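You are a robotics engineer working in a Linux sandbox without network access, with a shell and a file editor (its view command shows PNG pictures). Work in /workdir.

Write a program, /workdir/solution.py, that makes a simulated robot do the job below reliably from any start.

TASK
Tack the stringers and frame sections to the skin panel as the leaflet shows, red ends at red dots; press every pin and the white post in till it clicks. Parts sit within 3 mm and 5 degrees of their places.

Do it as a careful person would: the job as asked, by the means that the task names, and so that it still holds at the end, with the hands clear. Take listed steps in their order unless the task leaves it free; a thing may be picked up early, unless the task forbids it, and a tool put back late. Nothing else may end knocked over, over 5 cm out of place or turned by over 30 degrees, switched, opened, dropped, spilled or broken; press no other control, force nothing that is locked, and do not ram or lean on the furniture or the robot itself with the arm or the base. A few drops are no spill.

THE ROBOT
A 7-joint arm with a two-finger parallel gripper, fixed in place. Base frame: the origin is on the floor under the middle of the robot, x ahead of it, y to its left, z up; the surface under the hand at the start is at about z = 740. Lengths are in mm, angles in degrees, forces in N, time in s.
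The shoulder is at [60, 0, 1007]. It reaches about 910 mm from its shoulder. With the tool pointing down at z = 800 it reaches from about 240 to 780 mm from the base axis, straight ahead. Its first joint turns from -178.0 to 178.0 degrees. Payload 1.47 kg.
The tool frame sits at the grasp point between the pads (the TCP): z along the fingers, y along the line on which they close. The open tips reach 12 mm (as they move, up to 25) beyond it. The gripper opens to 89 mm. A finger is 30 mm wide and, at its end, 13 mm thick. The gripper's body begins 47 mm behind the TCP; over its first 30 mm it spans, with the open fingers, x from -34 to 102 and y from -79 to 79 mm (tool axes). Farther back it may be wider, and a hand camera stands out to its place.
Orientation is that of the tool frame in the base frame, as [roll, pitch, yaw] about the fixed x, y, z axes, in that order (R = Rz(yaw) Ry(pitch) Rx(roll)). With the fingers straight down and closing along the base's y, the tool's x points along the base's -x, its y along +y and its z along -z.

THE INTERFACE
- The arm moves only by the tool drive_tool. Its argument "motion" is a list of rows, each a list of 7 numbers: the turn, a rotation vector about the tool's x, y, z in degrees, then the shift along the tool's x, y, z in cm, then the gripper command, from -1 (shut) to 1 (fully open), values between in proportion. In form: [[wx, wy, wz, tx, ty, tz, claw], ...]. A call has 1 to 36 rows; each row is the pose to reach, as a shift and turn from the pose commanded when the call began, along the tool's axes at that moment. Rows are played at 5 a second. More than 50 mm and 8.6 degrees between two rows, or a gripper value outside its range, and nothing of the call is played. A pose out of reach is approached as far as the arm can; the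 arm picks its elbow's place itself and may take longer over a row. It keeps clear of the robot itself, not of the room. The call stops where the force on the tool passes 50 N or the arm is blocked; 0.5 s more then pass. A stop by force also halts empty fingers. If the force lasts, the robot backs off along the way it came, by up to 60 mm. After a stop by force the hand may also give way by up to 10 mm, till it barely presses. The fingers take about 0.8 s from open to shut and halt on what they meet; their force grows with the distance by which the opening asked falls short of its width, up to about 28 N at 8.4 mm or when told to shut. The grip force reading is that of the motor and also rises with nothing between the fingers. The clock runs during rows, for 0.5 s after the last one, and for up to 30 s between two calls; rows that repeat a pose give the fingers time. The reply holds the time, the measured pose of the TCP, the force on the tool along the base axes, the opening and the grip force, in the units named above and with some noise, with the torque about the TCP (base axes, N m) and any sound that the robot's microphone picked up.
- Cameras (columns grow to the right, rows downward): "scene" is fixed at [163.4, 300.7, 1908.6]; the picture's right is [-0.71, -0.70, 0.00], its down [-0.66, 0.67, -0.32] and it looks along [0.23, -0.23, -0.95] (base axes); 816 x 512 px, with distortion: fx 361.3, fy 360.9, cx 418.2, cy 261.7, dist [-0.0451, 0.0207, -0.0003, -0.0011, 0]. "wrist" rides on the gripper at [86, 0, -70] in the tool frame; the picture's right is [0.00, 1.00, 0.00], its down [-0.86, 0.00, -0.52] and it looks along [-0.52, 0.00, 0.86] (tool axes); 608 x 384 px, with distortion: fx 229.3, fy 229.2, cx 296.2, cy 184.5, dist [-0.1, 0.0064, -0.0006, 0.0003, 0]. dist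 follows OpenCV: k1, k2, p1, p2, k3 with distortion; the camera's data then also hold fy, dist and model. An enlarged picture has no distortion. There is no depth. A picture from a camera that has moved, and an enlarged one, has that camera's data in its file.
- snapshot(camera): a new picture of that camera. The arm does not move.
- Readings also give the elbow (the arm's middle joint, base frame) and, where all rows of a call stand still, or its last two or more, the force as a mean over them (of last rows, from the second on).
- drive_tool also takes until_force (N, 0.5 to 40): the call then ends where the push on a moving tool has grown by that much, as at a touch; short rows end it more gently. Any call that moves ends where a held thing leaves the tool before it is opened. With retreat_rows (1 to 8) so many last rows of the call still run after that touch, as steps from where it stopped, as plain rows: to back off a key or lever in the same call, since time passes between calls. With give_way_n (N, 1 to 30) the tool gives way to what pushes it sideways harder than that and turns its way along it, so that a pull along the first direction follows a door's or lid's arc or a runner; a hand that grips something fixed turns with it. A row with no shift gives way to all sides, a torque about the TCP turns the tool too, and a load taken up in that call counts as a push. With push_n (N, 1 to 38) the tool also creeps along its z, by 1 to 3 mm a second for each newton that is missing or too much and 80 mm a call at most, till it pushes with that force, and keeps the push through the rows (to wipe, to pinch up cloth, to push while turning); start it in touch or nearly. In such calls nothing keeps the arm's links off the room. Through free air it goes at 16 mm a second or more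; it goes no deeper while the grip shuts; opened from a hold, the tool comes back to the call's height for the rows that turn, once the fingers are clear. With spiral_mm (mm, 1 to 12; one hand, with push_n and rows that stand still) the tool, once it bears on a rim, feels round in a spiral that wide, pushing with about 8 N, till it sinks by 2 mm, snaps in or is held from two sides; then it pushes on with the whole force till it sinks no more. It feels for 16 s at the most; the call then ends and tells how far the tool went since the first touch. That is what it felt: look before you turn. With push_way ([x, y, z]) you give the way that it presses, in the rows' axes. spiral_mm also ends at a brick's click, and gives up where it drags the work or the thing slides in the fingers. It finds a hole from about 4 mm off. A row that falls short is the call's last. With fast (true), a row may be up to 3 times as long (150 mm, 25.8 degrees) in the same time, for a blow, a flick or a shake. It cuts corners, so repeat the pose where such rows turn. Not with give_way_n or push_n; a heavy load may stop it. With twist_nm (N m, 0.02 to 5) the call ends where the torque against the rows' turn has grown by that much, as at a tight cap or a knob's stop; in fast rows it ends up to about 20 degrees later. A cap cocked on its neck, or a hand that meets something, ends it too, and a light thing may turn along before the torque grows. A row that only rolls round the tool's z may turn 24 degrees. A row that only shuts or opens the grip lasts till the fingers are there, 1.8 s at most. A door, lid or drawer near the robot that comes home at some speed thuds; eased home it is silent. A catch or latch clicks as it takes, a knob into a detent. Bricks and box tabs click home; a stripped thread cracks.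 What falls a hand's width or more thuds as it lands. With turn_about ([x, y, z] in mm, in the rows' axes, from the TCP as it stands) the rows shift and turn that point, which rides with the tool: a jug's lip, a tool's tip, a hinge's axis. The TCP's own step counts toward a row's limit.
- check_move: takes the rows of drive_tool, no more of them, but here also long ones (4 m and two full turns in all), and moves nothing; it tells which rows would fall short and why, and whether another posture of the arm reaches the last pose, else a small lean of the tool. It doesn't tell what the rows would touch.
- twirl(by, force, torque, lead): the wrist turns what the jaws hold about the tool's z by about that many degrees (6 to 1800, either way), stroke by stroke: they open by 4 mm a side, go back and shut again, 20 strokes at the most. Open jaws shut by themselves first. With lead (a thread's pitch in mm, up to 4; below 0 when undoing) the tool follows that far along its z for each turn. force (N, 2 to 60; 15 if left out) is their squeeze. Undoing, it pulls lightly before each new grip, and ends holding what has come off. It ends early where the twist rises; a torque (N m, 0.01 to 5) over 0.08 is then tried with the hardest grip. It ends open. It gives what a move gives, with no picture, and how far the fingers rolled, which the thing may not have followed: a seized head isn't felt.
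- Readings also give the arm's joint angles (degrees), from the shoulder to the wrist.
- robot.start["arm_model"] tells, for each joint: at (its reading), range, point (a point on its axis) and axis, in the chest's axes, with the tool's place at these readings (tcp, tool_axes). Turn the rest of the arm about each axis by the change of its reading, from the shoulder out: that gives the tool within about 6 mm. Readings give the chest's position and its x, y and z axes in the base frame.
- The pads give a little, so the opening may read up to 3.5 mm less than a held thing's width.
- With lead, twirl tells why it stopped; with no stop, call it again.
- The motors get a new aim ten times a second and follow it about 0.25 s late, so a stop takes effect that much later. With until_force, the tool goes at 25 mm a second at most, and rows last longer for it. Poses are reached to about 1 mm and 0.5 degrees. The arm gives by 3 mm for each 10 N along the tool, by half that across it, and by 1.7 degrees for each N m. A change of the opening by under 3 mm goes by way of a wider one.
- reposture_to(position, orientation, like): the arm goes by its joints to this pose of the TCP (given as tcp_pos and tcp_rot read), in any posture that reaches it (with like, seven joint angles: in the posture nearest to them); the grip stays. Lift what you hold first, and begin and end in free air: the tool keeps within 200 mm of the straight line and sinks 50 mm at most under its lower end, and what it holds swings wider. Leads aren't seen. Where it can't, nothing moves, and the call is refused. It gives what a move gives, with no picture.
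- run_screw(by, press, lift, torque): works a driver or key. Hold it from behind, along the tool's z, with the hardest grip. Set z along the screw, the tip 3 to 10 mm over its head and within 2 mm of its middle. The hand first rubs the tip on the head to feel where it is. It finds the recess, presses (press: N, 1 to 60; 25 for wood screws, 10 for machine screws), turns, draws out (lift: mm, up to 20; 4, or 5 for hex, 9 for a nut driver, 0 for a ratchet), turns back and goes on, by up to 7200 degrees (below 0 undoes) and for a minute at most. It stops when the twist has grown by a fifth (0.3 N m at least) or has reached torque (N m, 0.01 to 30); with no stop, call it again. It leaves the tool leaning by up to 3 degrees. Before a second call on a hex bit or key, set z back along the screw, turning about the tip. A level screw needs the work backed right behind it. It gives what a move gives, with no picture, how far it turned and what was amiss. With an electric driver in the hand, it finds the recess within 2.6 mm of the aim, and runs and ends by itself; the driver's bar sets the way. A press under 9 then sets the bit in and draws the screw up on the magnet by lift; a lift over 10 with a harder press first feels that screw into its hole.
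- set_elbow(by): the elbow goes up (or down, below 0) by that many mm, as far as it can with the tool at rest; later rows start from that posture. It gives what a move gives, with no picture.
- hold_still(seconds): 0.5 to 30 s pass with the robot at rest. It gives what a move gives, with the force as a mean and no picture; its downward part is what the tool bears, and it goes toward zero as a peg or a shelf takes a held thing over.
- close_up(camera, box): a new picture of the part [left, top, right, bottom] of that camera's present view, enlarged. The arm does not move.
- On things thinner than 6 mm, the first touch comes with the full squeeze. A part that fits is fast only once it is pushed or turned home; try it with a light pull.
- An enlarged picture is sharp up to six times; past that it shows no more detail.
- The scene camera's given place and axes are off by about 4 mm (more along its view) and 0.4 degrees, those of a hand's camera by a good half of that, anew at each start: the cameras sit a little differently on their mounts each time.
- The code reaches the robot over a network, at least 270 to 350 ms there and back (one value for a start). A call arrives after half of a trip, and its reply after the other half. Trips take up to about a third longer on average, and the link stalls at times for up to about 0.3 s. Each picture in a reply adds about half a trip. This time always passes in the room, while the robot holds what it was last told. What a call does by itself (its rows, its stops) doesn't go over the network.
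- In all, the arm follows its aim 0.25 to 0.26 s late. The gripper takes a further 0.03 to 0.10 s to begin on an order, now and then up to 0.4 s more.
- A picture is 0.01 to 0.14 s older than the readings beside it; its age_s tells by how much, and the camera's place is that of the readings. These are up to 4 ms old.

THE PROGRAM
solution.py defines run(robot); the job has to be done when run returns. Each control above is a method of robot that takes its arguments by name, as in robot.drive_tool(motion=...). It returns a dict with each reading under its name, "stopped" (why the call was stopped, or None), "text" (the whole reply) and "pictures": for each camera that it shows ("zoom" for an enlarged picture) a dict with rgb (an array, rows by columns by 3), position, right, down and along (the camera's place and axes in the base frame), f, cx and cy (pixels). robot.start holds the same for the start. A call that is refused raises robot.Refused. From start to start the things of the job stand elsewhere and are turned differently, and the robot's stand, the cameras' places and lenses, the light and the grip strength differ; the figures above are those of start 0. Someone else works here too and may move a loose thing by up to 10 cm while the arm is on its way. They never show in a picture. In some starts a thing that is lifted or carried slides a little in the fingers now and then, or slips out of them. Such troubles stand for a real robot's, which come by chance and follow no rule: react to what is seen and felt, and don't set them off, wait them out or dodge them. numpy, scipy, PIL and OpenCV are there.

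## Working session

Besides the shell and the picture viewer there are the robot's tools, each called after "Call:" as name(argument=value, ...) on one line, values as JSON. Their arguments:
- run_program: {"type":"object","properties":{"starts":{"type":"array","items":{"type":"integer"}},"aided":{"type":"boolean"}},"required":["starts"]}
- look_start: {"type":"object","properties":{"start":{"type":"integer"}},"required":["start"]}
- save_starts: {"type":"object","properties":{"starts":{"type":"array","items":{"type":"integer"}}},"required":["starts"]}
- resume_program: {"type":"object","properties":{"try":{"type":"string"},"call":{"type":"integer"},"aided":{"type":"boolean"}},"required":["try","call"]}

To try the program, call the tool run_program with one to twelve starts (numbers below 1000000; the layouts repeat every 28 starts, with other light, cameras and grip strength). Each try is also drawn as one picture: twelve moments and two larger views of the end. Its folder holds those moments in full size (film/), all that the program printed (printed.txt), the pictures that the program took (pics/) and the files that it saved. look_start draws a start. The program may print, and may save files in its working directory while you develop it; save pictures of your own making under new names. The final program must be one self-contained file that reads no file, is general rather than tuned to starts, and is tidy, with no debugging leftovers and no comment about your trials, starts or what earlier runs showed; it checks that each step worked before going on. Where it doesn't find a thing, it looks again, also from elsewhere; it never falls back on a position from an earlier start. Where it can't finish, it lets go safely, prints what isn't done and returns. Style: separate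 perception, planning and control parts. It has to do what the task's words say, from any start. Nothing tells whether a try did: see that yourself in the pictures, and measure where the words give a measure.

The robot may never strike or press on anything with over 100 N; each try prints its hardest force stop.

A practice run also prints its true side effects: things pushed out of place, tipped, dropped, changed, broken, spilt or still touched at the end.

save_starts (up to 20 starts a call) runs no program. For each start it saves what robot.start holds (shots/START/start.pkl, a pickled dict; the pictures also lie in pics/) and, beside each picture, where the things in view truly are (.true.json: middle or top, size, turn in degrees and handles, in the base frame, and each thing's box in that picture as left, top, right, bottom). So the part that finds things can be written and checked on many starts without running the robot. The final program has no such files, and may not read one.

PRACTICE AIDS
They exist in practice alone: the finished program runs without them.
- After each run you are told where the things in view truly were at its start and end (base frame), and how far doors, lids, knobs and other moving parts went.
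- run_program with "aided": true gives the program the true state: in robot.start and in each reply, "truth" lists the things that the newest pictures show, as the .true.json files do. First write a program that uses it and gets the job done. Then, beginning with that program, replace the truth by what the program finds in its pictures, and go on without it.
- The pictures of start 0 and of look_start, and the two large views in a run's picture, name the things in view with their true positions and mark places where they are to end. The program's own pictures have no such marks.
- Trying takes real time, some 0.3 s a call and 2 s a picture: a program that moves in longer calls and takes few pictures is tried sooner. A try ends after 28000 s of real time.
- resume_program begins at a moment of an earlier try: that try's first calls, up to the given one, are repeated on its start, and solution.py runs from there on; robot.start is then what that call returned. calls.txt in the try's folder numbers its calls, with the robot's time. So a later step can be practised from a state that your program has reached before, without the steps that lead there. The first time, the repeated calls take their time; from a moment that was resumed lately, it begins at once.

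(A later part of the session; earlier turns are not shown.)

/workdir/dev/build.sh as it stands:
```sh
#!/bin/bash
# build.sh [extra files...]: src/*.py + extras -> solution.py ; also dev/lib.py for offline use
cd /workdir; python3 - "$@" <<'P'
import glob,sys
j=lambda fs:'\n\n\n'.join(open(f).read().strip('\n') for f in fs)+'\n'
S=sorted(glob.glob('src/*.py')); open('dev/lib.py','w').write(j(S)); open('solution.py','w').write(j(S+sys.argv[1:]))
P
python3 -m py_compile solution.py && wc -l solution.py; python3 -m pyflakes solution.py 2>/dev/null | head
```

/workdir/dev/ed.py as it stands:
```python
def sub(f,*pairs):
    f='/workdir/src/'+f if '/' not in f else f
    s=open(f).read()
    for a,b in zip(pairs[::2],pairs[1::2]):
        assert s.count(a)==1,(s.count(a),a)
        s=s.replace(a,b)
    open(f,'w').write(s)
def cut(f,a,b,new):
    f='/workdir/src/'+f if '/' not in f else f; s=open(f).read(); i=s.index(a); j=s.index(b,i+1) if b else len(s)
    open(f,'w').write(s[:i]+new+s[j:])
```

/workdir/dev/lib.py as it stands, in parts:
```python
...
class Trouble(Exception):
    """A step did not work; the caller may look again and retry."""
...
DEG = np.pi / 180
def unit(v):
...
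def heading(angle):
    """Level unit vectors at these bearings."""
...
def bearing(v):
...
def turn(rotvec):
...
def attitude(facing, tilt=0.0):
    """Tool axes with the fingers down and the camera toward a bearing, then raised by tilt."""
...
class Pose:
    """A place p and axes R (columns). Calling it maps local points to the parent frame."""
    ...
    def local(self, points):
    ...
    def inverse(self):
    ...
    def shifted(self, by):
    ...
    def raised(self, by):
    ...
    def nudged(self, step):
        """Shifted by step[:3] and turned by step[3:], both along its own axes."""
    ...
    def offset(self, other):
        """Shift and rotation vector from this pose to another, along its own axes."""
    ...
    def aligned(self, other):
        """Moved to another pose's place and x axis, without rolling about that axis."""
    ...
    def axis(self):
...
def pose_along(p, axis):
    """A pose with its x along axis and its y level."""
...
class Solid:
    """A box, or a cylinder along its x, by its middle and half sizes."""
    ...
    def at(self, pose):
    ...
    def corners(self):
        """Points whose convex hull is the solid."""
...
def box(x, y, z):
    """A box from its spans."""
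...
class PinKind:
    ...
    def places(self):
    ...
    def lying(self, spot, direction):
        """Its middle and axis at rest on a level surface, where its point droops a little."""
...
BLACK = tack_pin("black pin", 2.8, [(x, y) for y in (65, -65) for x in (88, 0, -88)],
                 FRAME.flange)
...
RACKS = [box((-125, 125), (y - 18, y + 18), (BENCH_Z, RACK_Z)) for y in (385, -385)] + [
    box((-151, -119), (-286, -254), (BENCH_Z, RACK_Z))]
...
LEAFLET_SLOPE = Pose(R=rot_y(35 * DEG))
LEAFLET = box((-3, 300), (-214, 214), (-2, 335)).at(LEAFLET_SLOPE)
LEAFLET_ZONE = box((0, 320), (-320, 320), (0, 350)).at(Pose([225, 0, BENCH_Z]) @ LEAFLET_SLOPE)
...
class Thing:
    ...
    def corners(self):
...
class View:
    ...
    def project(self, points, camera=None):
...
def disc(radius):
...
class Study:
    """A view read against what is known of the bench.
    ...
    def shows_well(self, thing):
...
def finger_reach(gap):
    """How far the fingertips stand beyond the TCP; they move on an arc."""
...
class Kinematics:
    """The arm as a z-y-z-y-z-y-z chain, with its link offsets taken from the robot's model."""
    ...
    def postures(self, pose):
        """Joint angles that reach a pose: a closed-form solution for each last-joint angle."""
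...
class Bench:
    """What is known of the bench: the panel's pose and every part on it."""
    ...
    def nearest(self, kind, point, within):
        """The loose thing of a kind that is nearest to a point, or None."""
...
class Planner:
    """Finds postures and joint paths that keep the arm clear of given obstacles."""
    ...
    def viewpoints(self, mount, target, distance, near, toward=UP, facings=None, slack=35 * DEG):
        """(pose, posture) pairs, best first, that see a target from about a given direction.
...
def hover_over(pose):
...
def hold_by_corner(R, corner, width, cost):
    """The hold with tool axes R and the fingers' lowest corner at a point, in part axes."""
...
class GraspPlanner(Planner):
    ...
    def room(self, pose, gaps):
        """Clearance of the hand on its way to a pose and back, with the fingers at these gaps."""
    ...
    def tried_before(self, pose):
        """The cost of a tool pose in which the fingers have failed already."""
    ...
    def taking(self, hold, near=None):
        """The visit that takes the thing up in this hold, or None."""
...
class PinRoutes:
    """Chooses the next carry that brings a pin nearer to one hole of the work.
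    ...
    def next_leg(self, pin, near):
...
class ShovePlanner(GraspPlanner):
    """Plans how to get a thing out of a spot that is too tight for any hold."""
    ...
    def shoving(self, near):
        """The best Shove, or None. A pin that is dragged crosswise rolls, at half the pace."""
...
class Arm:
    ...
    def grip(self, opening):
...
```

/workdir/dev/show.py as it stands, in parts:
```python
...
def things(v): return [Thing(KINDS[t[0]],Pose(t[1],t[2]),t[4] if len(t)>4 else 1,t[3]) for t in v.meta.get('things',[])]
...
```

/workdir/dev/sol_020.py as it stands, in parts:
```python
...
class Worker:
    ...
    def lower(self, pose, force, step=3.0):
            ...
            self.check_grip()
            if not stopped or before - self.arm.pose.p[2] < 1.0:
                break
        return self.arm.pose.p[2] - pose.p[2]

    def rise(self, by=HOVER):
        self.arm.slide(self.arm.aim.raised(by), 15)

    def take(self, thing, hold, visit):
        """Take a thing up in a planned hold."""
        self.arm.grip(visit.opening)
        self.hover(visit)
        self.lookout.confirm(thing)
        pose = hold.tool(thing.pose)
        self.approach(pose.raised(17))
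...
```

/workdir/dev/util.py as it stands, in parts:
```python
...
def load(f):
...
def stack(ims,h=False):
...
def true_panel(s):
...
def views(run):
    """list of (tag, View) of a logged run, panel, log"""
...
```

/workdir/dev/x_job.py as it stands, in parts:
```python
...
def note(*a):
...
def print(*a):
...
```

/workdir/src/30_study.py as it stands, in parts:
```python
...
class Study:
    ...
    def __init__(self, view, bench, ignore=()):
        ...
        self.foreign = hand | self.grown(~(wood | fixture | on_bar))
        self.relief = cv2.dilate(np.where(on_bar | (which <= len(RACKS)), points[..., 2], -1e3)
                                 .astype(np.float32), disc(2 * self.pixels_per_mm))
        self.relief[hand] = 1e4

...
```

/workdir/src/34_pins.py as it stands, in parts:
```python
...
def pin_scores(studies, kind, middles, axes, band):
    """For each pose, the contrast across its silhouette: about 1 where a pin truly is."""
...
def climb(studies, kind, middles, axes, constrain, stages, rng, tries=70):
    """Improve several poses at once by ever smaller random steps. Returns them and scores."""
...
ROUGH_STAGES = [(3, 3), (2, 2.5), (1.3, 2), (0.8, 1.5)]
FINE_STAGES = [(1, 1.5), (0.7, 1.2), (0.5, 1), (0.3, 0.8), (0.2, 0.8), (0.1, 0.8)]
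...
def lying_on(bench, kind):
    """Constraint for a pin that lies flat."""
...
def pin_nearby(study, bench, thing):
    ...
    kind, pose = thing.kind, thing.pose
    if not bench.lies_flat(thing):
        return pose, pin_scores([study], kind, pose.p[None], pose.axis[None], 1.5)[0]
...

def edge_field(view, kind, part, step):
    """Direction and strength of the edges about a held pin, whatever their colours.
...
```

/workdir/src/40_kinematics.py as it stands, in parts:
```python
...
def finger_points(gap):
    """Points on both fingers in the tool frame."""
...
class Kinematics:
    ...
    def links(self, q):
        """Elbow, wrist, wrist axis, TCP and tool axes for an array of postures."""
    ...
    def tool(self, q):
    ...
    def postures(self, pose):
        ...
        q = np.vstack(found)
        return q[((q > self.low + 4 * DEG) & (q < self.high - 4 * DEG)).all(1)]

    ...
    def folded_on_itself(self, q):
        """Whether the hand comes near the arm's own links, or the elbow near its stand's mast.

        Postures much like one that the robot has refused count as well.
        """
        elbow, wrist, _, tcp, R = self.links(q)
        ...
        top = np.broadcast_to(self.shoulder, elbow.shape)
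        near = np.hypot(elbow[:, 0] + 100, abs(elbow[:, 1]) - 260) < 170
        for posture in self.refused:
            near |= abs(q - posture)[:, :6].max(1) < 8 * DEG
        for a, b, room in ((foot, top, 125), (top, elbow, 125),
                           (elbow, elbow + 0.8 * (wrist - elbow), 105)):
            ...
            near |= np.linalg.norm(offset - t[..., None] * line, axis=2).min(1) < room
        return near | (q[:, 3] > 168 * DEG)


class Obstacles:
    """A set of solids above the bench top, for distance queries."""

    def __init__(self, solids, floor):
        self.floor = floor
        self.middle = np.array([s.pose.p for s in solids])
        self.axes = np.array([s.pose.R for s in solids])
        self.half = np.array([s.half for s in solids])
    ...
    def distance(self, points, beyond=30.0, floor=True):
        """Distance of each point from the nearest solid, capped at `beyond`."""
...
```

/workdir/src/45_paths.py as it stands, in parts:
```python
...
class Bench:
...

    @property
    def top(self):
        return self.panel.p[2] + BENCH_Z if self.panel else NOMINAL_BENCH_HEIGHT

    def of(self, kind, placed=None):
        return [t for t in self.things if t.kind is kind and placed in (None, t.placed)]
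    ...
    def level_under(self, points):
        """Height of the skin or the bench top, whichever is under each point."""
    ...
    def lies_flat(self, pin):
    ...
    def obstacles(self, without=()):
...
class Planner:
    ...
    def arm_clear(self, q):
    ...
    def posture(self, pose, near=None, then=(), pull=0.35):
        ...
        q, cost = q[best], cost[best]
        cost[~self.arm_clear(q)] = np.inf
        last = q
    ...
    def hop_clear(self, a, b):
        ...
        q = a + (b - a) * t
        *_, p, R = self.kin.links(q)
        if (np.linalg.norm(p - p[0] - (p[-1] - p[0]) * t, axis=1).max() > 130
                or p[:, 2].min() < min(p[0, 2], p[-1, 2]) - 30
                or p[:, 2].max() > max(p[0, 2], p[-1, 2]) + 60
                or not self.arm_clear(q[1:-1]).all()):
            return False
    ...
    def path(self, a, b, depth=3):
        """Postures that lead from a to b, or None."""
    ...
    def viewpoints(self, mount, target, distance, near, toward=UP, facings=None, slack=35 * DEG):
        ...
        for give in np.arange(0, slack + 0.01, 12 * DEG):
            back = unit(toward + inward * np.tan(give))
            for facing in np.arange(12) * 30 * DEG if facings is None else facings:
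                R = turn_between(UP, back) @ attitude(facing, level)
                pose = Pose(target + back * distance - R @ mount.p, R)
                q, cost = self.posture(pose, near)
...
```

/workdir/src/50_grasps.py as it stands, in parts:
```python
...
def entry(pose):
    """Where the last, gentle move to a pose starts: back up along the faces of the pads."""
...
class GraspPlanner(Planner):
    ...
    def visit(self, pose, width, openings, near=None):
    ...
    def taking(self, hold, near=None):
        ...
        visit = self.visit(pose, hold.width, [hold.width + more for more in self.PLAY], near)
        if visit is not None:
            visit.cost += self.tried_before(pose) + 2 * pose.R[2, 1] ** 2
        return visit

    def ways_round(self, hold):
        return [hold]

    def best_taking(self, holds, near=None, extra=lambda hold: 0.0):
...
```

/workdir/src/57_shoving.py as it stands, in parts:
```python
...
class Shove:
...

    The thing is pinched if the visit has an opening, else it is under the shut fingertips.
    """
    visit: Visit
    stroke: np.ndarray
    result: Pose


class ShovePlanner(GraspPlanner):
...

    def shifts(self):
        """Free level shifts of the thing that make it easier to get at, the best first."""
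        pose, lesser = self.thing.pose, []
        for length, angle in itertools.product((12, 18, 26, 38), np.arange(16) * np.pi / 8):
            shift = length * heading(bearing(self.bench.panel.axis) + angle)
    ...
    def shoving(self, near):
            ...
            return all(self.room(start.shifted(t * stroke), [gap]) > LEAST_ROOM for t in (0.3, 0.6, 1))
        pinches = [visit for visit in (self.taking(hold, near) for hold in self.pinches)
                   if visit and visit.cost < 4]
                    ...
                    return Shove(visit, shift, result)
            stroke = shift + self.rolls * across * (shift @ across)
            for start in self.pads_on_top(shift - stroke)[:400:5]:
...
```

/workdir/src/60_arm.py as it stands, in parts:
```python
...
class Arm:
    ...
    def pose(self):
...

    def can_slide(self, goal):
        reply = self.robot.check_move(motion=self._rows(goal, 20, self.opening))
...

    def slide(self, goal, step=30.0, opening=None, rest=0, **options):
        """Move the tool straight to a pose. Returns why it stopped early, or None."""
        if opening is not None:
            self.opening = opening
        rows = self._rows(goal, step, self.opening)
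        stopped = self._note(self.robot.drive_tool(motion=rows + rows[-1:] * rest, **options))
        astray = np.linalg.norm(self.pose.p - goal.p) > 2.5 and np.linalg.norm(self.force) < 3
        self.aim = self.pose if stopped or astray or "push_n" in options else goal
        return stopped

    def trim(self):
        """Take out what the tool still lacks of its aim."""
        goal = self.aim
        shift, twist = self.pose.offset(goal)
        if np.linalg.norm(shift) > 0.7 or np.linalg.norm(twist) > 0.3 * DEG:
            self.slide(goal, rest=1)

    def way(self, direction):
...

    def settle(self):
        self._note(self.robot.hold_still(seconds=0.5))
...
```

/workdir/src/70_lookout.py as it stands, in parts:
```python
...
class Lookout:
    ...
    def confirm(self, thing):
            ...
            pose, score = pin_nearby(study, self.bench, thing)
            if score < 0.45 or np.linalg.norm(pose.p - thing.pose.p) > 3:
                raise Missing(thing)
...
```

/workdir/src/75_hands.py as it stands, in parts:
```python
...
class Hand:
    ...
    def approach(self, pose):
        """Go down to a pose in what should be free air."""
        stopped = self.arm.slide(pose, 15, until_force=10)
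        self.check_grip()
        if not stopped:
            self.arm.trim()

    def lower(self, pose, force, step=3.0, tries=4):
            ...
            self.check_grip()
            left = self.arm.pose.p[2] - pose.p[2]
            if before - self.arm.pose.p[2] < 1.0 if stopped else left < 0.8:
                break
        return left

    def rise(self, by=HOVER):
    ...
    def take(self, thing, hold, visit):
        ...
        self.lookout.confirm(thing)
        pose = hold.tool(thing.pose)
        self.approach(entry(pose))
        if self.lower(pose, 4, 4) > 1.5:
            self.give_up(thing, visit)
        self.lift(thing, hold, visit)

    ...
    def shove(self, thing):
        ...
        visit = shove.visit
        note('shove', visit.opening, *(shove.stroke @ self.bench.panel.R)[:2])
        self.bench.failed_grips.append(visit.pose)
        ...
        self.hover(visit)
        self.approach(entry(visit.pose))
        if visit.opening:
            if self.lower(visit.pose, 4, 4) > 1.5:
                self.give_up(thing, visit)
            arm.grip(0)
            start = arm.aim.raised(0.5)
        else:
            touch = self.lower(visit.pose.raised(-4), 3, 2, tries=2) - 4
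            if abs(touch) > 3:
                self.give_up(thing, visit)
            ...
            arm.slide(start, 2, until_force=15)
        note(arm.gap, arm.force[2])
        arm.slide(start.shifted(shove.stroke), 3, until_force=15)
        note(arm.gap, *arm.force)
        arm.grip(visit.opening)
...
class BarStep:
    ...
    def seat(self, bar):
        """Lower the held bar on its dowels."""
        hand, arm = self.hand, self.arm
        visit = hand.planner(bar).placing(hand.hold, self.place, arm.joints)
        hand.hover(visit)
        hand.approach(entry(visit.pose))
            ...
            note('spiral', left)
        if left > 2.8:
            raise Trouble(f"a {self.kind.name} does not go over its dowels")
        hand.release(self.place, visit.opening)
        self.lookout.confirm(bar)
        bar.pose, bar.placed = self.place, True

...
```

```bash
cd /workdir && cat > /tmp/e1.py <<'P'
import sys; sys.path.insert(0,'dev')
from ed import *
cut('src/60_arm.py','    def can_slide(self, goal):','    def settle(self):','''    def slide(self, goal, step=30.0, opening=None, rest=0, **options):
        """Move the tool straight to a pose. Returns why it stopped early, or None."""
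        if opening is not None:
            self.opening = opening
        rows = self._rows(goal, step, self.opening)
        stopped = self._note(self.robot.drive_tool(motion=rows + rows[-1:] * rest, **options))
        if "on the row's line" in str(stopped):
            shift, twist = self.aim.offset(goal)
            share = self.aim.local(self.pose.p) @ shift / max(shift @ shift, 1e-6)
            self.aim = self.aim.nudged(min(share, 1) * np.r_[shift, twist])
        elif stopped or "push_n" in options or "out of reach" in self.reading["text"]:
            self.aim = self.pose
        else:
            self.aim = goal
        return stopped

''')
sub('src/60_arm.py','''    @property
    def force(self):
        return np.array(self.reading.get("mean force") or self.reading["contact_force"])

''','')
sub('src/75_hands.py','''        stopped = self.arm.slide(pose, 15, until_force=10)
        self.check_grip()
        if not stopped:
            self.arm.trim()
''','''        self.arm.slide(pose, 15, until_force=10)
        self.check_grip()
''','''            left = self.arm.pose.p[2] - pose.p[2]
            if before - self.arm.pose.p[2] < 1.0 if stopped else left < 0.8:
                break
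        return left
''','''            if not stopped or before - self.arm.pose.p[2] < 1.0:
                break
        return self.arm.pose.p[2] - pose.p[2]

    def reach(self, pose):
        """Bring the open fingers down round a thing. Returns whether their way was free."""
        self.approach(entry(pose))
        self.lower(pose, 4, 4)
        lacking = pose.p - self.arm.pose.p
        if np.linalg.norm(lacking) > 1.4:
            self.arm.slide(self.arm.aim.shifted(lacking), 2, until_force=4)
        return self.arm.pose.p[2] - pose.p[2] < 2
''','''        pose = hold.tool(thing.pose)
        self.approach(entry(pose))
        if self.lower(pose, 4, 4) > 1.5:
            self.give_up(thing, visit)
''','''        if not self.reach(hold.tool(thing.pose)):
            self.give_up(thing, visit)
''','''        self.approach(entry(visit.pose))
        if visit.opening:
            if self.lower(visit.pose, 4, 4) > 1.5:
                self.give_up(thing, visit)
''','''        if visit.opening:
            if not self.reach(visit.pose):
                self.give_up(thing, visit)
''','''        else:
            touch = self.lower(''','''        else:
            self.approach(entry(visit.pose))
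            touch = self.lower(''','''        note(arm.gap, arm.force[2])''','''        note(arm.gap, arm.reading['contact_force'][2])''','''        note(arm.gap, *arm.force)''','''        note(arm.gap, *arm.reading['contact_force'])''',
'''        """Lower the held bar on its dowels."""''','''        """Lower the held bar on its dowels.

        If it comes to rest a little high it may only have slid in the fingers; a look tells.
        """''',
'''        if left > 2.8:
            raise Trouble(f"a {self.kind.name} does not go over its dowels")
        hand.release(self.place, visit.opening)
        self.lookout.confirm(bar)
''','''        if left > 7.5:
            raise Trouble(f"a {self.kind.name} does not go over its dowels")
        hand.release(self.place, visit.opening)
        if left > 2:
            self.lookout.inspect_bar(bar)
        else:
            self.lookout.confirm(bar)
        shift, twist = bar.pose.offset(self.place)
        note(*shift, np.linalg.norm(twist) / DEG)
        if not bar.upright or np.linalg.norm(shift) > 2 or np.linalg.norm(twist) > DEG:
            raise Trouble(f"a {self.kind.name} does not sit on its dowels")
''')
sub('src/45_paths.py','''        *_, p, R = self.kin.links(q)
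        if (np''','''        *_, p, R = self.kin.links(q)
        clear = self.arm_clear(q[:-1])
        leaving = min(int(clear.argmax()), 6)
        if (np''','''                or not self.arm_clear(q[1:-1]).all()):''','''                or not clear[leaving:].all()):''',
'''            back = unit(toward + inward * np.tan(give))
''','''            back = unit(toward + inward * np.tan(give))
            if self.obstacles.distance(target + back * np.arange(80, distance, 15)[:, None]).min() < 8:
                continue
''')
sub('src/40_kinematics.py','''        return q[((q > self.low + 4 * DEG) & (q < self.high - 4 * DEG)).all(1)]''','''        within = ((q > self.low + 4 * DEG) & (q < self.high - 4 * DEG)).all(1)
        return q[within & (abs(q[:, 2]) < 100 * DEG)]''')
sub('src/50_grasps.py','''                    if visit is not None:
                        return pose, visit
        return None, None


@dataclass
class Leg''','''                    if visit is not None and visit.cost < 4:
                        return pose, visit
        return None, None


@dataclass
class Leg''')
sub('src/30_study.py','''        self.relief = cv2.dilate(np.where(on_bar | (which <= len(RACKS)), points[..., 2], -1e3)
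                                 .astype(np.float32), disc(2 * self.pixels_per_mm))''','''        certain = on_bar | (which <= len(RACKS) + (bench.leaflet is not LEAFLET_ZONE))
        self.relief = cv2.dilate(np.where(certain, points[..., 2], -1e3).astype(np.float32),
                                 disc(2 * self.pixels_per_mm))''')
cut('src/34_pins.py','    if not bench.lies_flat(thing):','def edge_field','''    if bench.lies_flat(thing):
        middles, axes, scores = climb([study], kind, pose.p[None], pose.axis[None],
                                      lying_on(bench, kind), ROUGH_STAGES[2:] + FINE_STAGES,
                                      np.random.default_rng(0), 160)
        if scores[0] > 0.5:
            return pose.aligned(pose_along(middles[0], axes[0])), scores[0]
    return pose, pin_scores([study], kind, pose.p[None], pose.axis[None], 1.5)[0]


''')
sub('src/70_lookout.py','if score < 0.45 or','if score < 0.35 or')
P
python3 /tmp/e1.py && grep -n "\.way(\|can_slide\|\.force\b\|trim" src/*.py; dev/build.sh; cat dev/t5.py | head -30; cat dev/x_drop.py
```

```text
2853 solution.py
import sys,time; sys.path.insert(0,'dev')
from lib import *; from util import *
def true_bench(s,bars=False):
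    st=pickle.load(open(f'/workdir/shots/{s}/start.pkl','rb')); P=true_panel(s); P.p[2]=762; b=Bench(P); b.leaflet=LEAFLET.at(Pose([255,-20,BENCH_Z]))
    T={}
    for c in ('scene','wrist'):
        for t in json.load(open(f'/workdir/shots/{s}/pics/000_{c}.true.json'))['things']: T[tuple(t['centre'])]=t
    for t in T.values():
        if 'pin' in t['name'] or 'post' in t['name']:
            k,p=true_pin(t)
            if t['tilt']>=86 and t['tilt']<=91 and p.p[2]<751: p=pose_along(*k.lying(np.r_[p.p[:2],740],p.axis))
            b.things.append(Thing(k,p))
    return Kinematics(st),b,np.radians(st['joint angles'])
if __name__=='__main__':
  for s in map(int,sys.argv[1:]):
    kin,b,q=true_bench(s); P=b.panel; out=[]; worst=0
    for kind in ORDER:
        for place in kind.places:
            place=P@place
            if isinstance(kind,BarKind): b.things.append(Thing(kind,place,placed=True)); continue
            L=b.of(kind,False); t0=time.time()
            if not L: b.things.append(Thing(kind,pose_along(*kind.lying(P([-60,300,BENCH_Z]),P.axis)))); L=b.of(kind,False)
            R=PinRoutes(kin,b,kind,place)
            legs=[(R.next_leg(t,q),t) for t in L]; worst=max(worst,time.time()-t0)
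            leg,th=min(legs,key=lambda x:x[0].carries/2+(x[0].hold.cost+x[0].taking.cost)/10 if x[0] else 6)
            tag=''
            for _ in range(4):
                if leg is None: tag+='X'+str(P.local(th.pose.p).round()); break
                tag+='XDRS'[leg.carries]
                g=PinPlanner(kin,b,th)
@guarded
def run(robot):
    ROBOT[:] = [robot]; job = Job(robot); arm, b, lo, w = job.arm, job.bench, job.lookout, job.worker
    lo.locate_panel(); lo.survey(); P = b.panel; rng = np.random.default_rng(int(abs(P.p[1]) * 1000))
    robot.log.update(mount=lo.camera.mount.p.tolist(), panel=[P.p.tolist(), P.R.tolist()], corr=[lo.camera.correction.p.tolist(), lo.camera.correction.R.tolist()], leaflet=[b.leaflet.pose.p.tolist(), b.leaflet.pose.R.tolist()])
    def shots(th, name, near):
        robot.tag = 'truth'; T = [t for t in robot.snapshot(camera='wrist')['truth'] + robot.snapshot(camera='scene')['truth'] if name in t['name']]
        others = [o.pose.p for o in b.of(th.kind) if o is not th]
        T = [t for t in T if all(np.linalg.norm(t['centre'] - p) > 25 for p in others)]
        t = min(T, key=lambda t: np.linalg.norm(t['centre'] - near)); c = np.array(t['centre']); bar = isinstance(th.kind, BarKind)
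        side = heading(np.float64((t['yaw'] + 90 * (th.kind is STRINGER)) * DEG)); print(name[:5], P.local(c).round(), t['tilt'], end='; ')
        b.forget(th); robot.tag = 'case'
        for s, d, r in ((0, 380, 250 if bar else 150), (0, 290, 170), (.7, 290, 170), (-.7, 290, 170)) if bar else ((0, 380, 150), (.5, 200, 75), (-.5, 200, 75)):
            try: lo.face(c, d, unit(UP + s * side))
            except Trouble: continue
            lo.around(c, r); robot.log['pics'][-1].update(case=t, things=[(o.kind.name, o.pose.p.tolist(), o.pose.R.tolist(), o.placed) for o in b.things])
        robot.tag = ''
        b.things.append(Thing(th.kind, Pose(c - [0, 0, 11] * np.array(bar), rot_z(bearing(side) - np.pi / 2))))
        b.things[-1].old = True
    for kind, name in ((GOLD, 'gold'), (BLACK, 'black'), (POST, 'post'), (GOLD, 'gold'), (STRINGER, 'stringer'), (FRAME, 'frame'), (STRINGER, 'stringer'), (FRAME, 'frame')):
        for th in [t for t in b.of(kind, False) if not hasattr(t, 'old')]:
            try:
                bar = isinstance(kind, BarKind)
                if bar: lo.inspect_bar(th)
                else: th = lo.inspect_pin(th)
                hold, v = w.planner(th).best_taking(bar_holds(kind) if bar else carrying_holds(kind), arm.joints)
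                if hold is None: continue
                w.take(th, hold, v)
                goal = P([rng.uniform(-70, 70), rng.uniform(-120, 120), 0])
                if bar: goal = goal + (th.pose.p - goal) * rng.uniform(0, .9)
                R = turn(arm.aim.R[:, 0] * rng.choice([-1, 1]) * rng.uniform(25, 70) * DEG * bar) @ arm.aim.R
                arm.slide(arm.aim.raised(40)); arm.slide(Pose([*goal[:2], 885 if bar else 850], rot_z(rng.uniform(-.6, .6) * bar) @ R), until_force=15)
                arm.slide(arm.aim.nudged([0, 0, -60 * bar, 0, 0, 0]), 45, opening=88, rest=3); w.held = None; arm.slide(arm.aim.raised(60))
                shots(th, name, goal); break
            except Trouble as e:
                print('T', e, end='; '); w.held = None; arm.grip(88); w.back_off()
```

```bash
cd /workdir && sed -i 's/np.arange(80, distance, 15)/np.arange(100, distance, 15)/' src/45_paths.py && dev/build.sh && cat > /tmp/a.py <<'P'
import sys,time; sys.path.insert(0,'dev')
from lib import *; from util import *; from show import things
for s in (8,13,9,5):
    st=pickle.load(open(f'shots/{s}/start.pkl','rb')); kin=Kinematics(st); q=np.radians(st['joint angles'])
    pl=Planner(kin,Bench().obstacles()); mount=Pose([86,0,-70],np.array([[0,1,0],[-.86,0,-.52],[-.52,0,.86]]).T)
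    vp=pl.viewpoints(mount,true_panel(s).p,400,q); print(s,[len(pl.path(q,v[1]) or []) for v in vp[:4]])
V,P,L=views('046_start11'); kin=Kinematics(pickle.load(open(f'shots/11/start.pkl','rb')))
for v in V:
    if v.n in (891,894):
        b=Bench(P); b.leaflet=Solid(Pose(*L['leaflet']),LEAFLET.half); b.things=things(v)
        t=b.nearest(BLACK,P([368,-192,-16]),30); st=Study(v,b); print(v.n,st.shows_well(t),P.local(t.pose.p),b.leaflet.pose.p)
q=np.radians([0,10,0,120,0,52,14]); t0=time.time()
leg=PinRoutes(kin,b,BLACK,P@BLACK.places[-1]).next_leg(t,q); print(leg and (leg.carries,leg.hold.cost,leg.taking.cost,leg.taking.pose.R.round(2)),time.time()-t0)
if not leg: print(ShovePlanner(kin,b,t).shoving(q),time.time()-t0)
P
python3 /tmp/a.py; python3 dev/show.py 046_start11 2 0.9 898 891
```

```text
2853 solution.py
8 [0, 0, 1, 0]
13 [2, 3, 2, 0]
9 [0, 0, 0, 4]
5 [1, 4, 1, 2]
891 True [ 368.88333635 -192.92535253  -15.81362125] [463.07014521  51.6841818   29.21271458]
894 False [ 368.77077101 -191.83561447  -15.81362125] [463.07014521  51.6841818   29.21271458]
None 0.24789190292358398
None 2.351834535598755
```

View /workdir/pics/a.png

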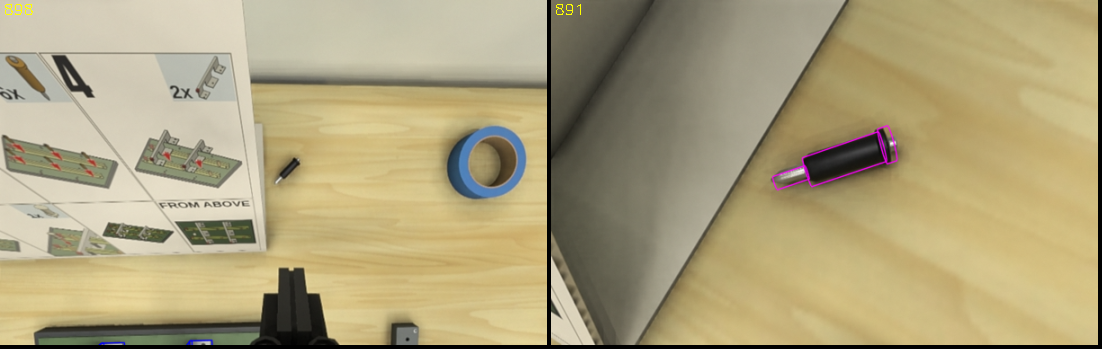

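```bash
cd /workdir && cat > /tmp/e2.py <<'P'
import sys; sys.path.insert(0,'dev')
from ed import *
sub('src/45_paths.py','''        clear = self.arm_clear(q[:-1])
        leaving = min(int(clear.argmax()), 6)
''','','''                or not clear[leaving:].all()):''','''                or not self.arm_clear(q[1:-1]).all()):''',
'''        cost[~self.arm_clear(q)] = np.inf''','''        cost[~self.arm_clear(q) | self.kin.doubtful(q)] = np.inf''')
sub('src/40_kinematics.py','''        """Whether the hand comes near the arm's own links, or the elbow near its stand's mast.

        Postures much like one that the robot has refused count as well.
        """''','''        """Whether the hand comes near the arm's own links."""''','''        near = np.hypot(elbow[:, 0] + 100, abs(elbow[:, 1]) - 260) < 170
        for posture in self.refused:
            near |= abs(q - posture)[:, :6].max(1) < 8 * DEG
''','''        near = q[:, 3] > 168 * DEG
''','''        return near | (q[:, 3] > 168 * DEG)
''','''        return near

    def doubtful(self, q):
        """Whether the elbow is near its stand's mast, or the robot has refused such a posture."""
        elbow = self.links(q)[0]
        doubtful = np.hypot(elbow[:, 0] + 100, abs(elbow[:, 1]) - 260) < 170
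        for posture in self.refused:
            doubtful |= abs(q - posture)[:, :6].max(1) < 8 * DEG
        return doubtful
''')
sub('src/57_shoving.py','''    The thing is pinched if the visit has an opening, else it is under the shut fingertips.
    """
    visit: Visit
    stroke: np.ndarray
    result: Pose
''','''    The thing is pinched if the visit has an opening. Else the shut fingers push it from
    behind, or drag it from on top.
    """
    visit: Visit
    stroke: np.ndarray
    result: Pose
    on_top: bool = False
''','''    def shifts(self):''','''    def rakes(self, way):
        """Poses of the shut fingers just behind the thing; they may lean the way they push."""
        itself, middle = Obstacles(self.thing.solids, -np.inf), self.ridge.mean(0)
        foot = np.r_[middle[:2], self.bench.level_under(middle) + 2.5]
        for facing, tilt in ((0, 0), (np.pi, 0), (np.pi, 20), (np.pi, 35), (np.pi, 50)):
            R = attitude(bearing(way) + facing, tilt * DEG)
            for back in range(10, 54, 2):
                pose = hold_by_corner(R, foot - back * way, 0, 0).tool(Pose())
                if itself.distance(pose(finger_points(0))).min() > 2.5:
                    yield pose
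                    break

    def shifts(self):''','(12, 18, 26, 38), np','(12, 18, 26, 38, 60, 90, 130), np',
'''        pinches = [visit for''','''
        def shut_visit(starts, stroke):
            for start in starts:
                visit = hand_free(start, stroke, 0) and self.visit(start, 0, [0], near)
                if visit and visit.cost + self.tried_before(start) < 4:
                    return visit
            return None

        pinches = [visit for''')
cut('src/57_shoving.py','            stroke = shift + self.rolls',None,'''            stroke = shift + 3 * unit(shift)
            visit = shut_visit(self.rakes(unit(shift)), stroke)
            if visit:
                return Shove(visit, stroke, result)
            stroke = shift + self.rolls * across * (shift @ across)
            visit = shut_visit(self.pads_on_top(shift - stroke)[:400:5], stroke)
            if visit:
                return Shove(visit, stroke, result, on_top=True)
        return None
''')
cut('src/75_hands.py','''        if visit.opening:
            if not self.reach''','''        note(arm.gap, arm.reading''','''        if shove.on_top:
            self.approach(entry(visit.pose))
            touch = self.lower(visit.pose.raised(-4), 3, 2, tries=2) - 4
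            if abs(touch) > 3:
                self.give_up(thing, visit)
            start = visit.pose.raised(touch - 1.5)
            arm.slide(start, 2, until_force=15)
        else:
            if not self.reach(visit.pose):
                self.give_up(thing, visit)
            arm.grip(0)
            start = arm.aim.raised(0.5)
''')
sub('src/75_hands.py',"note('shove', visit.opening,","note('shove', shove.on_top, visit.opening,")
P
python3 /tmp/e2.py; dev/build.sh; sed -i 's/if not leg: print(ShovePlanner(kin,b,t).shoving(q),time.time()-t0)/s=ShovePlanner(kin,b,t).shoving(q); print(s and (s.stroke,s.on_top,s.visit.pose.p-t.pose.p,s.visit.pose.R[:,2],s.visit.cost),time.time()-t0)/' /tmp/a.py; python3 /tmp/a.py; cat dev/t35.py
```

```text
2879 solution.py
8 [1, 1, 1, 1]
13 [1, 1, 2, 1]
9 [1, 1, 1, 1]
5 [1, 1, 1, 2]
891 True [ 368.88333635 -192.92535253  -15.81362125] [463.07014521  51.6841818   29.21271458]
894 False [ 368.77077101 -191.83561447  -15.81362125] [463.07014521  51.6841818   29.21271458]
None 0.23076725006103516
None 4.068449020385742
import sys,collections; sys.path.insert(0,'dev')
from lib import *; from util import *; from show import KINDS
M=sum((pickle.load(open(f,'rb')) for f in sys.argv[1:]),[])
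c=collections.Counter((m['kind'][:5],'table' if m['zone'] else 'panel','X' if m['w'] is None else 'E' if m['w']>25 else 'S' if m['w']>0 else 'drag') for m in M); print(*sorted(c.items())); print(max(m['t'] for m in M))
ims=[]
for k in (GOLD,BLACK,POST):
    im=np.full((500,600,3),255,np.uint8); px=lambda p:np.round((np.c_[-p[:,1],-p[:,0]]*1.45+[300,250])*8).astype(np.int32)
    def dr(t,c):
        for s in t.solids: cv2.polylines(im,[cv2.convexHull(px(s.corners()))],True,c,1,cv2.LINE_AA,3)
    cv2.polylines(im,[cv2.convexHull(px(PANEL_BASE.corners()))],True,(0,150,0),1,cv2.LINE_AA,3)
    for kk in ORDER[:ORDER.index(k)+1]:
        for p in kk.places: dr(Thing(kk,p),(150,150,150))
    for m in M:
        if m['kind']==k.name and m['w'] is None: dr(Thing(k,Pose(*m['panel']).inverse()@Pose(*m['things'][-1][1:3])),(0,0,255))
    ims.append(im)
cv2.imwrite('pics/a.png',cv2.resize(stack(ims,True),None,fx=.85,fy=.85,interpolation=cv2.INTER_AREA))
```

```bash
cd /workdir && cat >> /tmp/a.py <<'P'
sp=ShovePlanner(kin,b,t); print([s.round().tolist() for s in sp.shifts()])
for ang in (180,202,225,247,270):
    way=heading(np.float64(ang*DEG))
    print(ang,[(round(np.degrees(np.arccos(-p.R[2,2]))),round(sp.room(p,[0]),1),len(kin.postures(p)),round(sp.posture(hover_over(p),q,[entry(p),p],.1)[1],1)) for p in sp.rakes(way)])
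P
python3 /tmp/a.py | tail -6
```

```text
[[-83.0, -34.0, 0.0], [-130.0, 0.0, 0.0], [-120.0, -49.0, 0.0], [-92.0, -92.0, 0.0]]
180 [(0, np.float64(-57.6), 0, inf), (0, np.float64(-57.6), 0, inf), (20, np.float64(-58.2), 0, inf), (35, np.float64(-58.5), 48, np.float64(0.3)), (50, np.float64(-58.8), 101, np.float64(1.1))]
202 [(0, np.float64(-65.7), 0, inf), (0, np.float64(-65.7), 0, inf), (20, np.float64(-46.2), 0, inf), (35, np.float64(-36.7), 30, np.float64(1.6)), (50, np.float64(-31.7), 67, np.float64(0.5))]
225 [(0, np.float64(-45.9), 0, inf), (0, np.float64(-75.5), 0, inf), (20, np.float64(-44.1), 0, inf), (35, np.float64(-19.3), 0, inf), (50, np.float64(-6.6), 0, inf)]
247 [(0, np.float64(-58.0), 0, inf), (0, np.float64(-95.5), 0, inf), (20, np.float64(-58.2), 0, inf), (35, np.float64(-31.1), 0, inf), (50, np.float64(-11.1), 0, inf)]
270 [(0, np.float64(-60.8), 0, inf), (0, np.float64(-67.5), 0, inf), (20, np.float64(-47.7), 0, inf), (35, np.float64(-36.3), 0, inf), (50, np.float64(-17.9), 0, inf)]
```

```bash
cd /workdir && cat > /tmp/e3.py <<'P'
import sys; sys.path.insert(0,'dev')
from ed import *
cut('src/57_shoving.py','    def rakes(self, way):','    def shifts(self):','''    def rakes(self, way):
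        """Poses of the shut fingers just behind the thing; they may lean the way they push."""
        itself, middle = Obstacles(self.thing.solids, -np.inf), self.ridge.mean(0)
        behind = (np.r_[middle[:2], self.bench.level_under(middle) + 2.5]
                  - np.arange(8, 54, 2)[:, None] * way)
        leans = [(0, 0), *itertools.product((20, 35, 50), (0, 25, -25))]
        for (tilt, aside), quarter in itertools.product(leans, range(4)):
            toward = bearing(way) + aside * DEG
            R = turn(tilt * DEG * heading(toward + np.pi / 2)) @ attitude(toward + quarter * np.pi / 2)
            fingers = finger_points(0) @ R.T
            tips = (finger_reach(0) * R[:, 2])[:2]
            places = behind - [*tips, fingers[:, 2].min()]
            free = itself.distance(places[:, None] + fingers[fingers[:, 2] < 20], 4).min(1) > 2.5
            if free.any():
                yield Pose(places[free.argmax()], R)

''')
P
python3 /tmp/e3.py; dev/build.sh; head -n -4 /tmp/a.py > /tmp/b.py; python3 /tmp/b.py | tail -1; cat dev/t31.py dev/t36.py; ls dev/*.pkl /tmp/*.pkl 2>/dev/null
```

```text
2883 solution.py
None 6.573838472366333
import sys,time; sys.path.insert(0,'dev')
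from lib import *; from util import *; from t5 import true_bench
def dropped(b,kind,rng,zone=False):
    P=b.panel; ob=b.obstacles(); a=np.arange(12)*np.pi/6
    pts=np.array([(s,r*np.cos(t),r*np.sin(t)) for s in np.linspace(kind.head,kind.point,18) for r in [np.interp(s,*np.array(kind.outline).T)] for t in a])
    def make(p,yaw):
        lv=b.level_under(p)
        for up in (0,2,2.5):
            pose=pose_along(*kind.lying(np.r_[p[:2],lv+up],heading(np.float64(yaw))))
            if ob.distance(pose(pts),floor=False).min()>-0.15:
                body=pin_body(Thing(kind,pose))
                if (b.level_under(body[1:-1])==lv).all() and (up==0 or (ob.distance(body-6*UP)<1.6).mean()>.7): return pose
                return None
    while True:
        p=P([rng.uniform(-125,125),rng.uniform(-175,175),0]) if not zone else P([rng.uniform(-180,200),rng.uniform(-480,480),0])
        yaw=rng.uniform(0,7); pose=make(p,yaw)
        if pose: break
    if rng.random()<.7:
        d=heading(np.float64(yaw+np.pi/2))
        for _ in range(60):
            n=make(p+d,yaw)
            if n: p,pose=p+d,n; continue
            if rng.random()<.03: break
            for sg in (1,-1):
                q=p+d*.5; n=make(q,yaw+sg*.04)
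                if n: p,yaw,pose=q,yaw+sg*.04,n; break
            else: break
    return Thing(kind,pose)
def states(s,N,rng):
    kin,b,q=true_bench(s); P=b.panel; loose=b.things
    for kind in (GOLD,BLACK,POST):
        for it in range(N):
            n=rng.integers(len(kind.places)); b.things=[t for t in loose if ORDER.index(t.kind)>=ORDER.index(kind)]
            for k in ORDER[:ORDER.index(kind)]: b.things+=[Thing(k,P@p,placed=True) for p in k.places]
            b.things+=[Thing(kind,P@p,placed=True) for p in kind.places[:n]]
            pin=dropped(b,kind,rng,it%4==0); b.things.append(pin); yield kin,b,q,pin,it%4==0
if __name__=='__main__':
    rng=np.random.default_rng(0); out=[]
    for s in map(int,sys.argv[2:]):
        for kin,b,q,pin,zone in states(s,60,rng):
            t0=time.time(); g=PinPlanner(kin,b,pin); h,v=g.best_taking(carrying_holds(pin.kind),q)
            out.append(dict(s=s,kind=pin.kind.name,zone=zone,w=h and round(h.width),t=time.time()-t0,panel=(b.panel.p,b.panel.R),things=[(t.kind.name,t.pose.p,t.pose.R,t.placed) for t in b.things]))
    pickle.dump(out,open(sys.argv[1],'wb'))
import sys,time; sys.path.insert(0,'dev')
from lib import *; from util import *; from t5 import true_bench; from show import KINDS
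M=pickle.load(open(sys.argv[1],'rb')); kin,b,q=true_bench(M[0]['s']); out=[]; worst=0
for m in M:
    b.things=[Thing(KINDS[t[0]],Pose(t[1],t[2]),1,t[3]) for t in m['things']]; pin=b.things[-1]; tag=''
    g=PinPlanner(kin,b,pin)
    if m['w'] is not None: continue
    for _ in range(3):
        g=PinPlanner(kin,b,pin)
        if g.thing_free(pin.pose,45*UP) and g.best_taking(carrying_holds(pin.kind),q)[0]: tag+='.'; break
        t0=time.time(); sh=ShovePlanner(kin,b,pin).shoving(q); worst=max(worst,time.time()-t0)
        if sh is None: tag+='X'; break
        tag+='P' if sh.visit.opening else 'D'; pin.pose=sh.result
    m['w']=None if tag[-1]!='.' else m['w'] if tag=='.' else -1
    if tag!='.': out.append(pin.kind.name[0]+tag)
print(*out,worst); pickle.dump(M,open(sys.argv[1]+'2','wb'))
/tmp/g.pkl
/tmp/mc0.pkl
/tmp/mc2.pkl
/tmp/mcA.pkl
/tmp/mcB.pkl
/tmp/tones.pkl
```

```bash
cd /workdir && cat >> /tmp/b.py <<'P'
sp=ShovePlanner(kin,b,t)
for ang in (180,202,225):
    way=heading(np.float64(ang*DEG))
    R=sorted([(round(float(sp.room(p,[0])),1),round(np.degrees(np.arccos(-p.R[2,2]))),round(np.degrees(bearing(-p.R[:,2]))),p.R[:,0].round(1).tolist(),len(kin.postures(p)),float(round(sp.posture(hover_over(p),q,[entry(p),p],.1)[1],1))) for p in sp.rakes(way)],reverse=True)
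    print(ang,R[:5])
print(b.leaflet.pose.R[:,1], P.local(b.leaflet.at(P).corners()).round())
P
python3 /tmp/b.py | tail -12
```

```text
None 5.301557540893555
180 [(-3.8, 35, -155, [0.4, -0.9, -0.0], 0, inf), (-11.1, 50, -155, [0.4, -0.9, -0.0], 44, 0.6), (-13.2, 50, -155, [-0.4, 0.9, 0.0], 32, 1.2), (-15.0, 20, -155, [0.4, -0.9, 0.0], 0, inf), (-18.7, 35, -155, [-0.4, 0.9, 0.0], 0, inf)]
202 [(-6.1, 35, -133, [0.7, -0.7, 0.0], 0, inf), (-6.1, 35, -133, [-0.7, 0.7, 0.0], 0, inf), (-6.3, 50, -133, [0.4, 0.5, 0.8], 0, inf), (-6.6, 50, -133, [-0.4, -0.5, -0.8], 0, inf), (-11.1, 50, -133, [0.7, -0.7, -0.0], 0, inf)]
225 [(-2.1, 50, -110, [0.2, 0.6, 0.8], 0, inf), (-3.2, 35, -110, [-0.3, -0.8, -0.6], 0, inf), (-6.6, 50, -110, [-0.2, -0.6, -0.8], 0, inf), (-6.9, 50, -135, [0.5, 0.5, 0.8], 0, inf), (-6.9, 50, -135, [-0.5, -0.5, -0.8], 0, inf)]
[-0.02617695  0.99965732  0.        ] [[ 248. -168.  -22.]
 [ 441. -163.  254.]
 [ 237.  260.  -22.]
 [ 430.  265.  254.]
 [ 496. -162. -196.]
 [ 689. -156.   80.]
 [ 485.  266. -196.]
 [ 678.  271.   80.]]
```

```bash
cd /workdir && cat > /tmp/c.py <<'P'
import sys,time; sys.path.insert(0,'dev')
from lib import *; from util import *; from show import things
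V,P,L=views('046_start11'); lf=Solid(Pose(*L['leaflet']),LEAFLET.half); base=P@lf.pose@LEAFLET.pose.inverse()
ims=[]
S=[v for v in V if v.tag=='survey' and v.n>900]
def side(v): return abs(base.local(v.camera.p)[1])
C=[v for v in S if abs(v.camera.local(base([90,np.sign(base.local(v.camera.p)[1])*210,60]))[:2]).max()<170]
for v in sorted(C,key=side)[-3:]+[v for v in V if v.n==891]:
    im=v.rgb.astype(np.uint8)[...,::-1].copy()
    for y in (210,-210):
        for x in range(0,250,50):
            p=v.project(base([[x,y,0]]))[0]
            if abs(p).max()<2000: cv2.circle(im,tuple(p.round().astype(int).tolist()),2,(0,0,255),-1)
    ims.append(im)
cv2.imwrite('pics/a.png',stack([stack(ims[:2],True),stack(ims[2:],True)]))
P
python3 /tmp/c.py
```

```text
Traceback (most recent call last):
  File "/tmp/c.py", line 15, in <module>
    cv2.imwrite('pics/a.png',stack([stack(ims[:2],True),stack(ims[2:],True)]))
                                                        ~~~~~^^^^^^^^^^^^^^
  File "/workdir/dev/util.py", line 29, in stack
    if h: H=max(i.shape[0] for i in ims); return np.hstack([cv2.copyMakeBorder(i,0,H-i.shape[0],0,4,0) for i in ims])
            ~~~^^^^^^^^^^^^^^^^^^^^^^^^^
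ValueError: max() iterable argument is empty
```

View /workdir/pics/a.png

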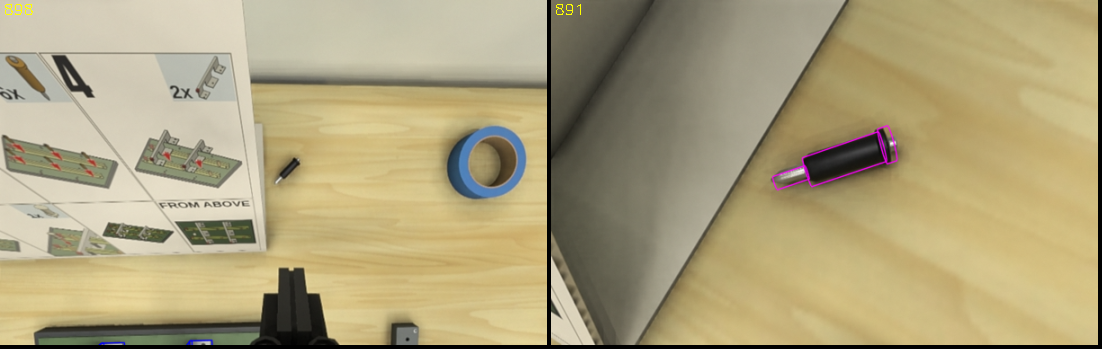

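```bash
cd /workdir && sed -i 's/^C=.*/C=[v for v in V if v.camera.local(base([90,np.sign(base.local(v.camera.p)[1])*210,60]))[2]>100 and (abs(v.project(base([[90,np.sign(base.local(v.camera.p)[1])*210,60]]))[0]-[304,192])<[290,180]).all()]; print([(v.n,round(side(v))) for v in C])/' /tmp/c.py && python3 /tmp/c.py
```

```text
[(3, 37), (45, 400), (233, 206), (238, 208), (272, 309), (274, 309), (455, 203), (461, 205), (568, 28), (716, 303), (718, 303), (780, 105), (891, 303), (894, 131), (898, 218), (900, 218), (903, 300), (906, 133), (910, 219), (912, 219), (921, 164), (937, 296), (940, 506), (947, 131), (951, 216), (953, 216), (959, 587), (977, 84), (998, 298), (1001, 133), (1005, 218), (1007, 218), (1031, 158), (1047, 165), (1066, 295), (1069, 506), (1076, 133), (1080, 217), (1082, 217), (1085, 297), (1089, 135), (1093, 219), (1095, 219)]
```

View /workdir/pics/a.png

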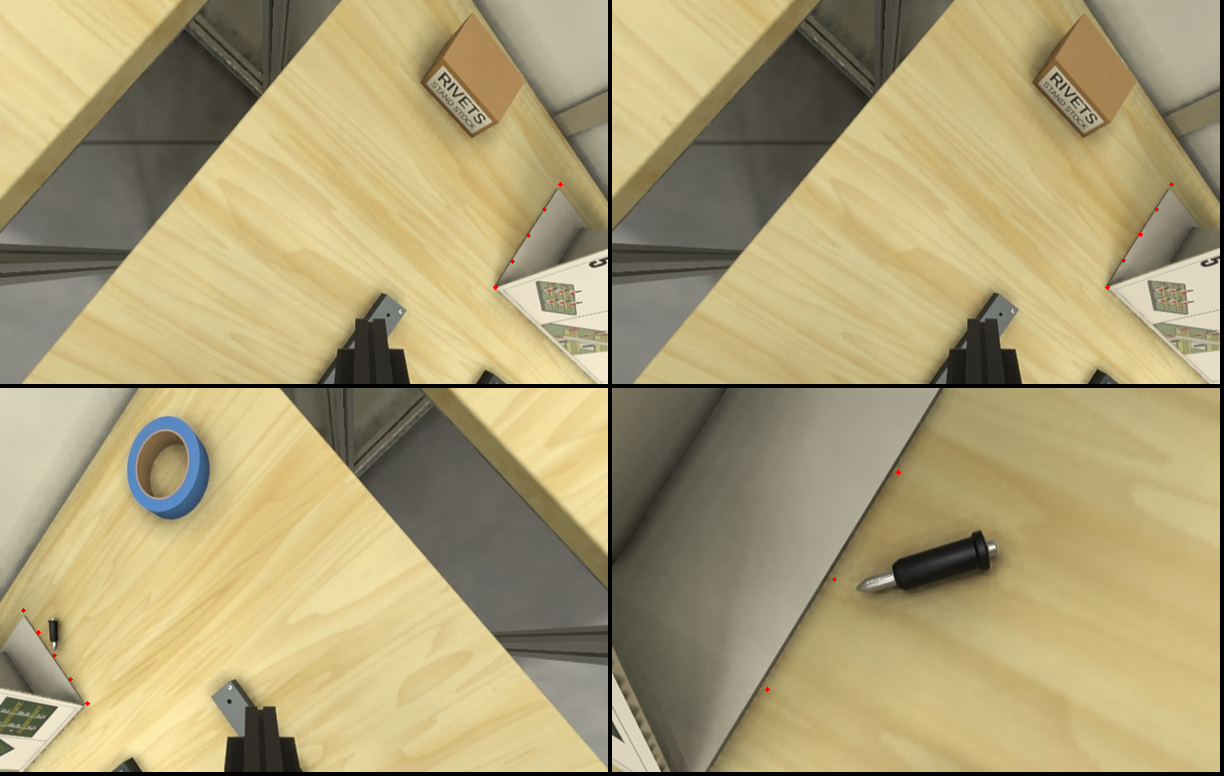

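```bash
cd /workdir && cat > /tmp/c.py <<'P'
import sys,time; sys.path.insert(0,'dev')
from lib import *; from util import *; from show import things
V,P,L=views('046_start11'); kin=Kinematics(pickle.load(open(f'shots/11/start.pkl','rb')))
v=[v for v in V if v.n==891][0]
b=Bench(P); b.leaflet=Solid(Pose(*L['leaflet']),LEAFLET.half); b.things=things(v); base=b.leaflet.pose@LEAFLET.pose.inverse()
old=Bench.fixtures
def fx(s):
    f=old(s); del f[1]
    return f+[x.at(P@base) for x in (box((-3,8),(-213,213),(-2,335)).at(LEAFLET_SLOPE),box((-3,300),(-165,165),(-2,335)).at(LEAFLET_SLOPE),box((0,203),(-212,212),(0,2)))]
t=b.nearest(BLACK,P([368,-192,-16]),30)
q=np.radians([0,10,0,120,0,52,14]); rng=np.random.default_rng(0)
cases=[t.pose]+[pose_along(*BLACK.lying((P@base)([rng.uniform(0,170),s*rng.uniform(238,275),0]),heading(rng.uniform(0,7,1)[0]))) for s in (1,-1)*5]
for f in (old,fx):
  Bench.fixtures=f; out=[]
  for c in cases:
    t.pose=c
    leg=PinRoutes(kin,b,BLACK,P@BLACK.places[-1]).next_leg(t,q); s=leg or ShovePlanner(kin,b,t).shoving(q)
    out.append('XDRS'[leg.carries] if leg else 'X' if s is None else 'pinch' if s.visit.opening else 'drag' if s.on_top else 'rake')
  print(out)
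print([(P@base).local(c.p)[:2].round().tolist() for c in cases])
P
time python3 /tmp/c.py
```

```text
['X', 'X', 'D', 'X', 'X', 'X', 'S', 'D', 'S', 'X', 'X']
['S', 'X', 'D', 'X', 'X', 'X', 'S', 'D', 'S', 'X', 'X']
[[117.0, -242.0], [108.0, 248.0], [3.0, -268.0], [103.0, 265.0], [159.0, -268.0], [146.0, 239.0], [30.0, -270.0], [51.0, 254.0], [21.0, -263.0], [105.0, 252.0], [167.0, -263.0]]
real	1m30.917s
user	1m30.112s
sys	0m0.948s
```

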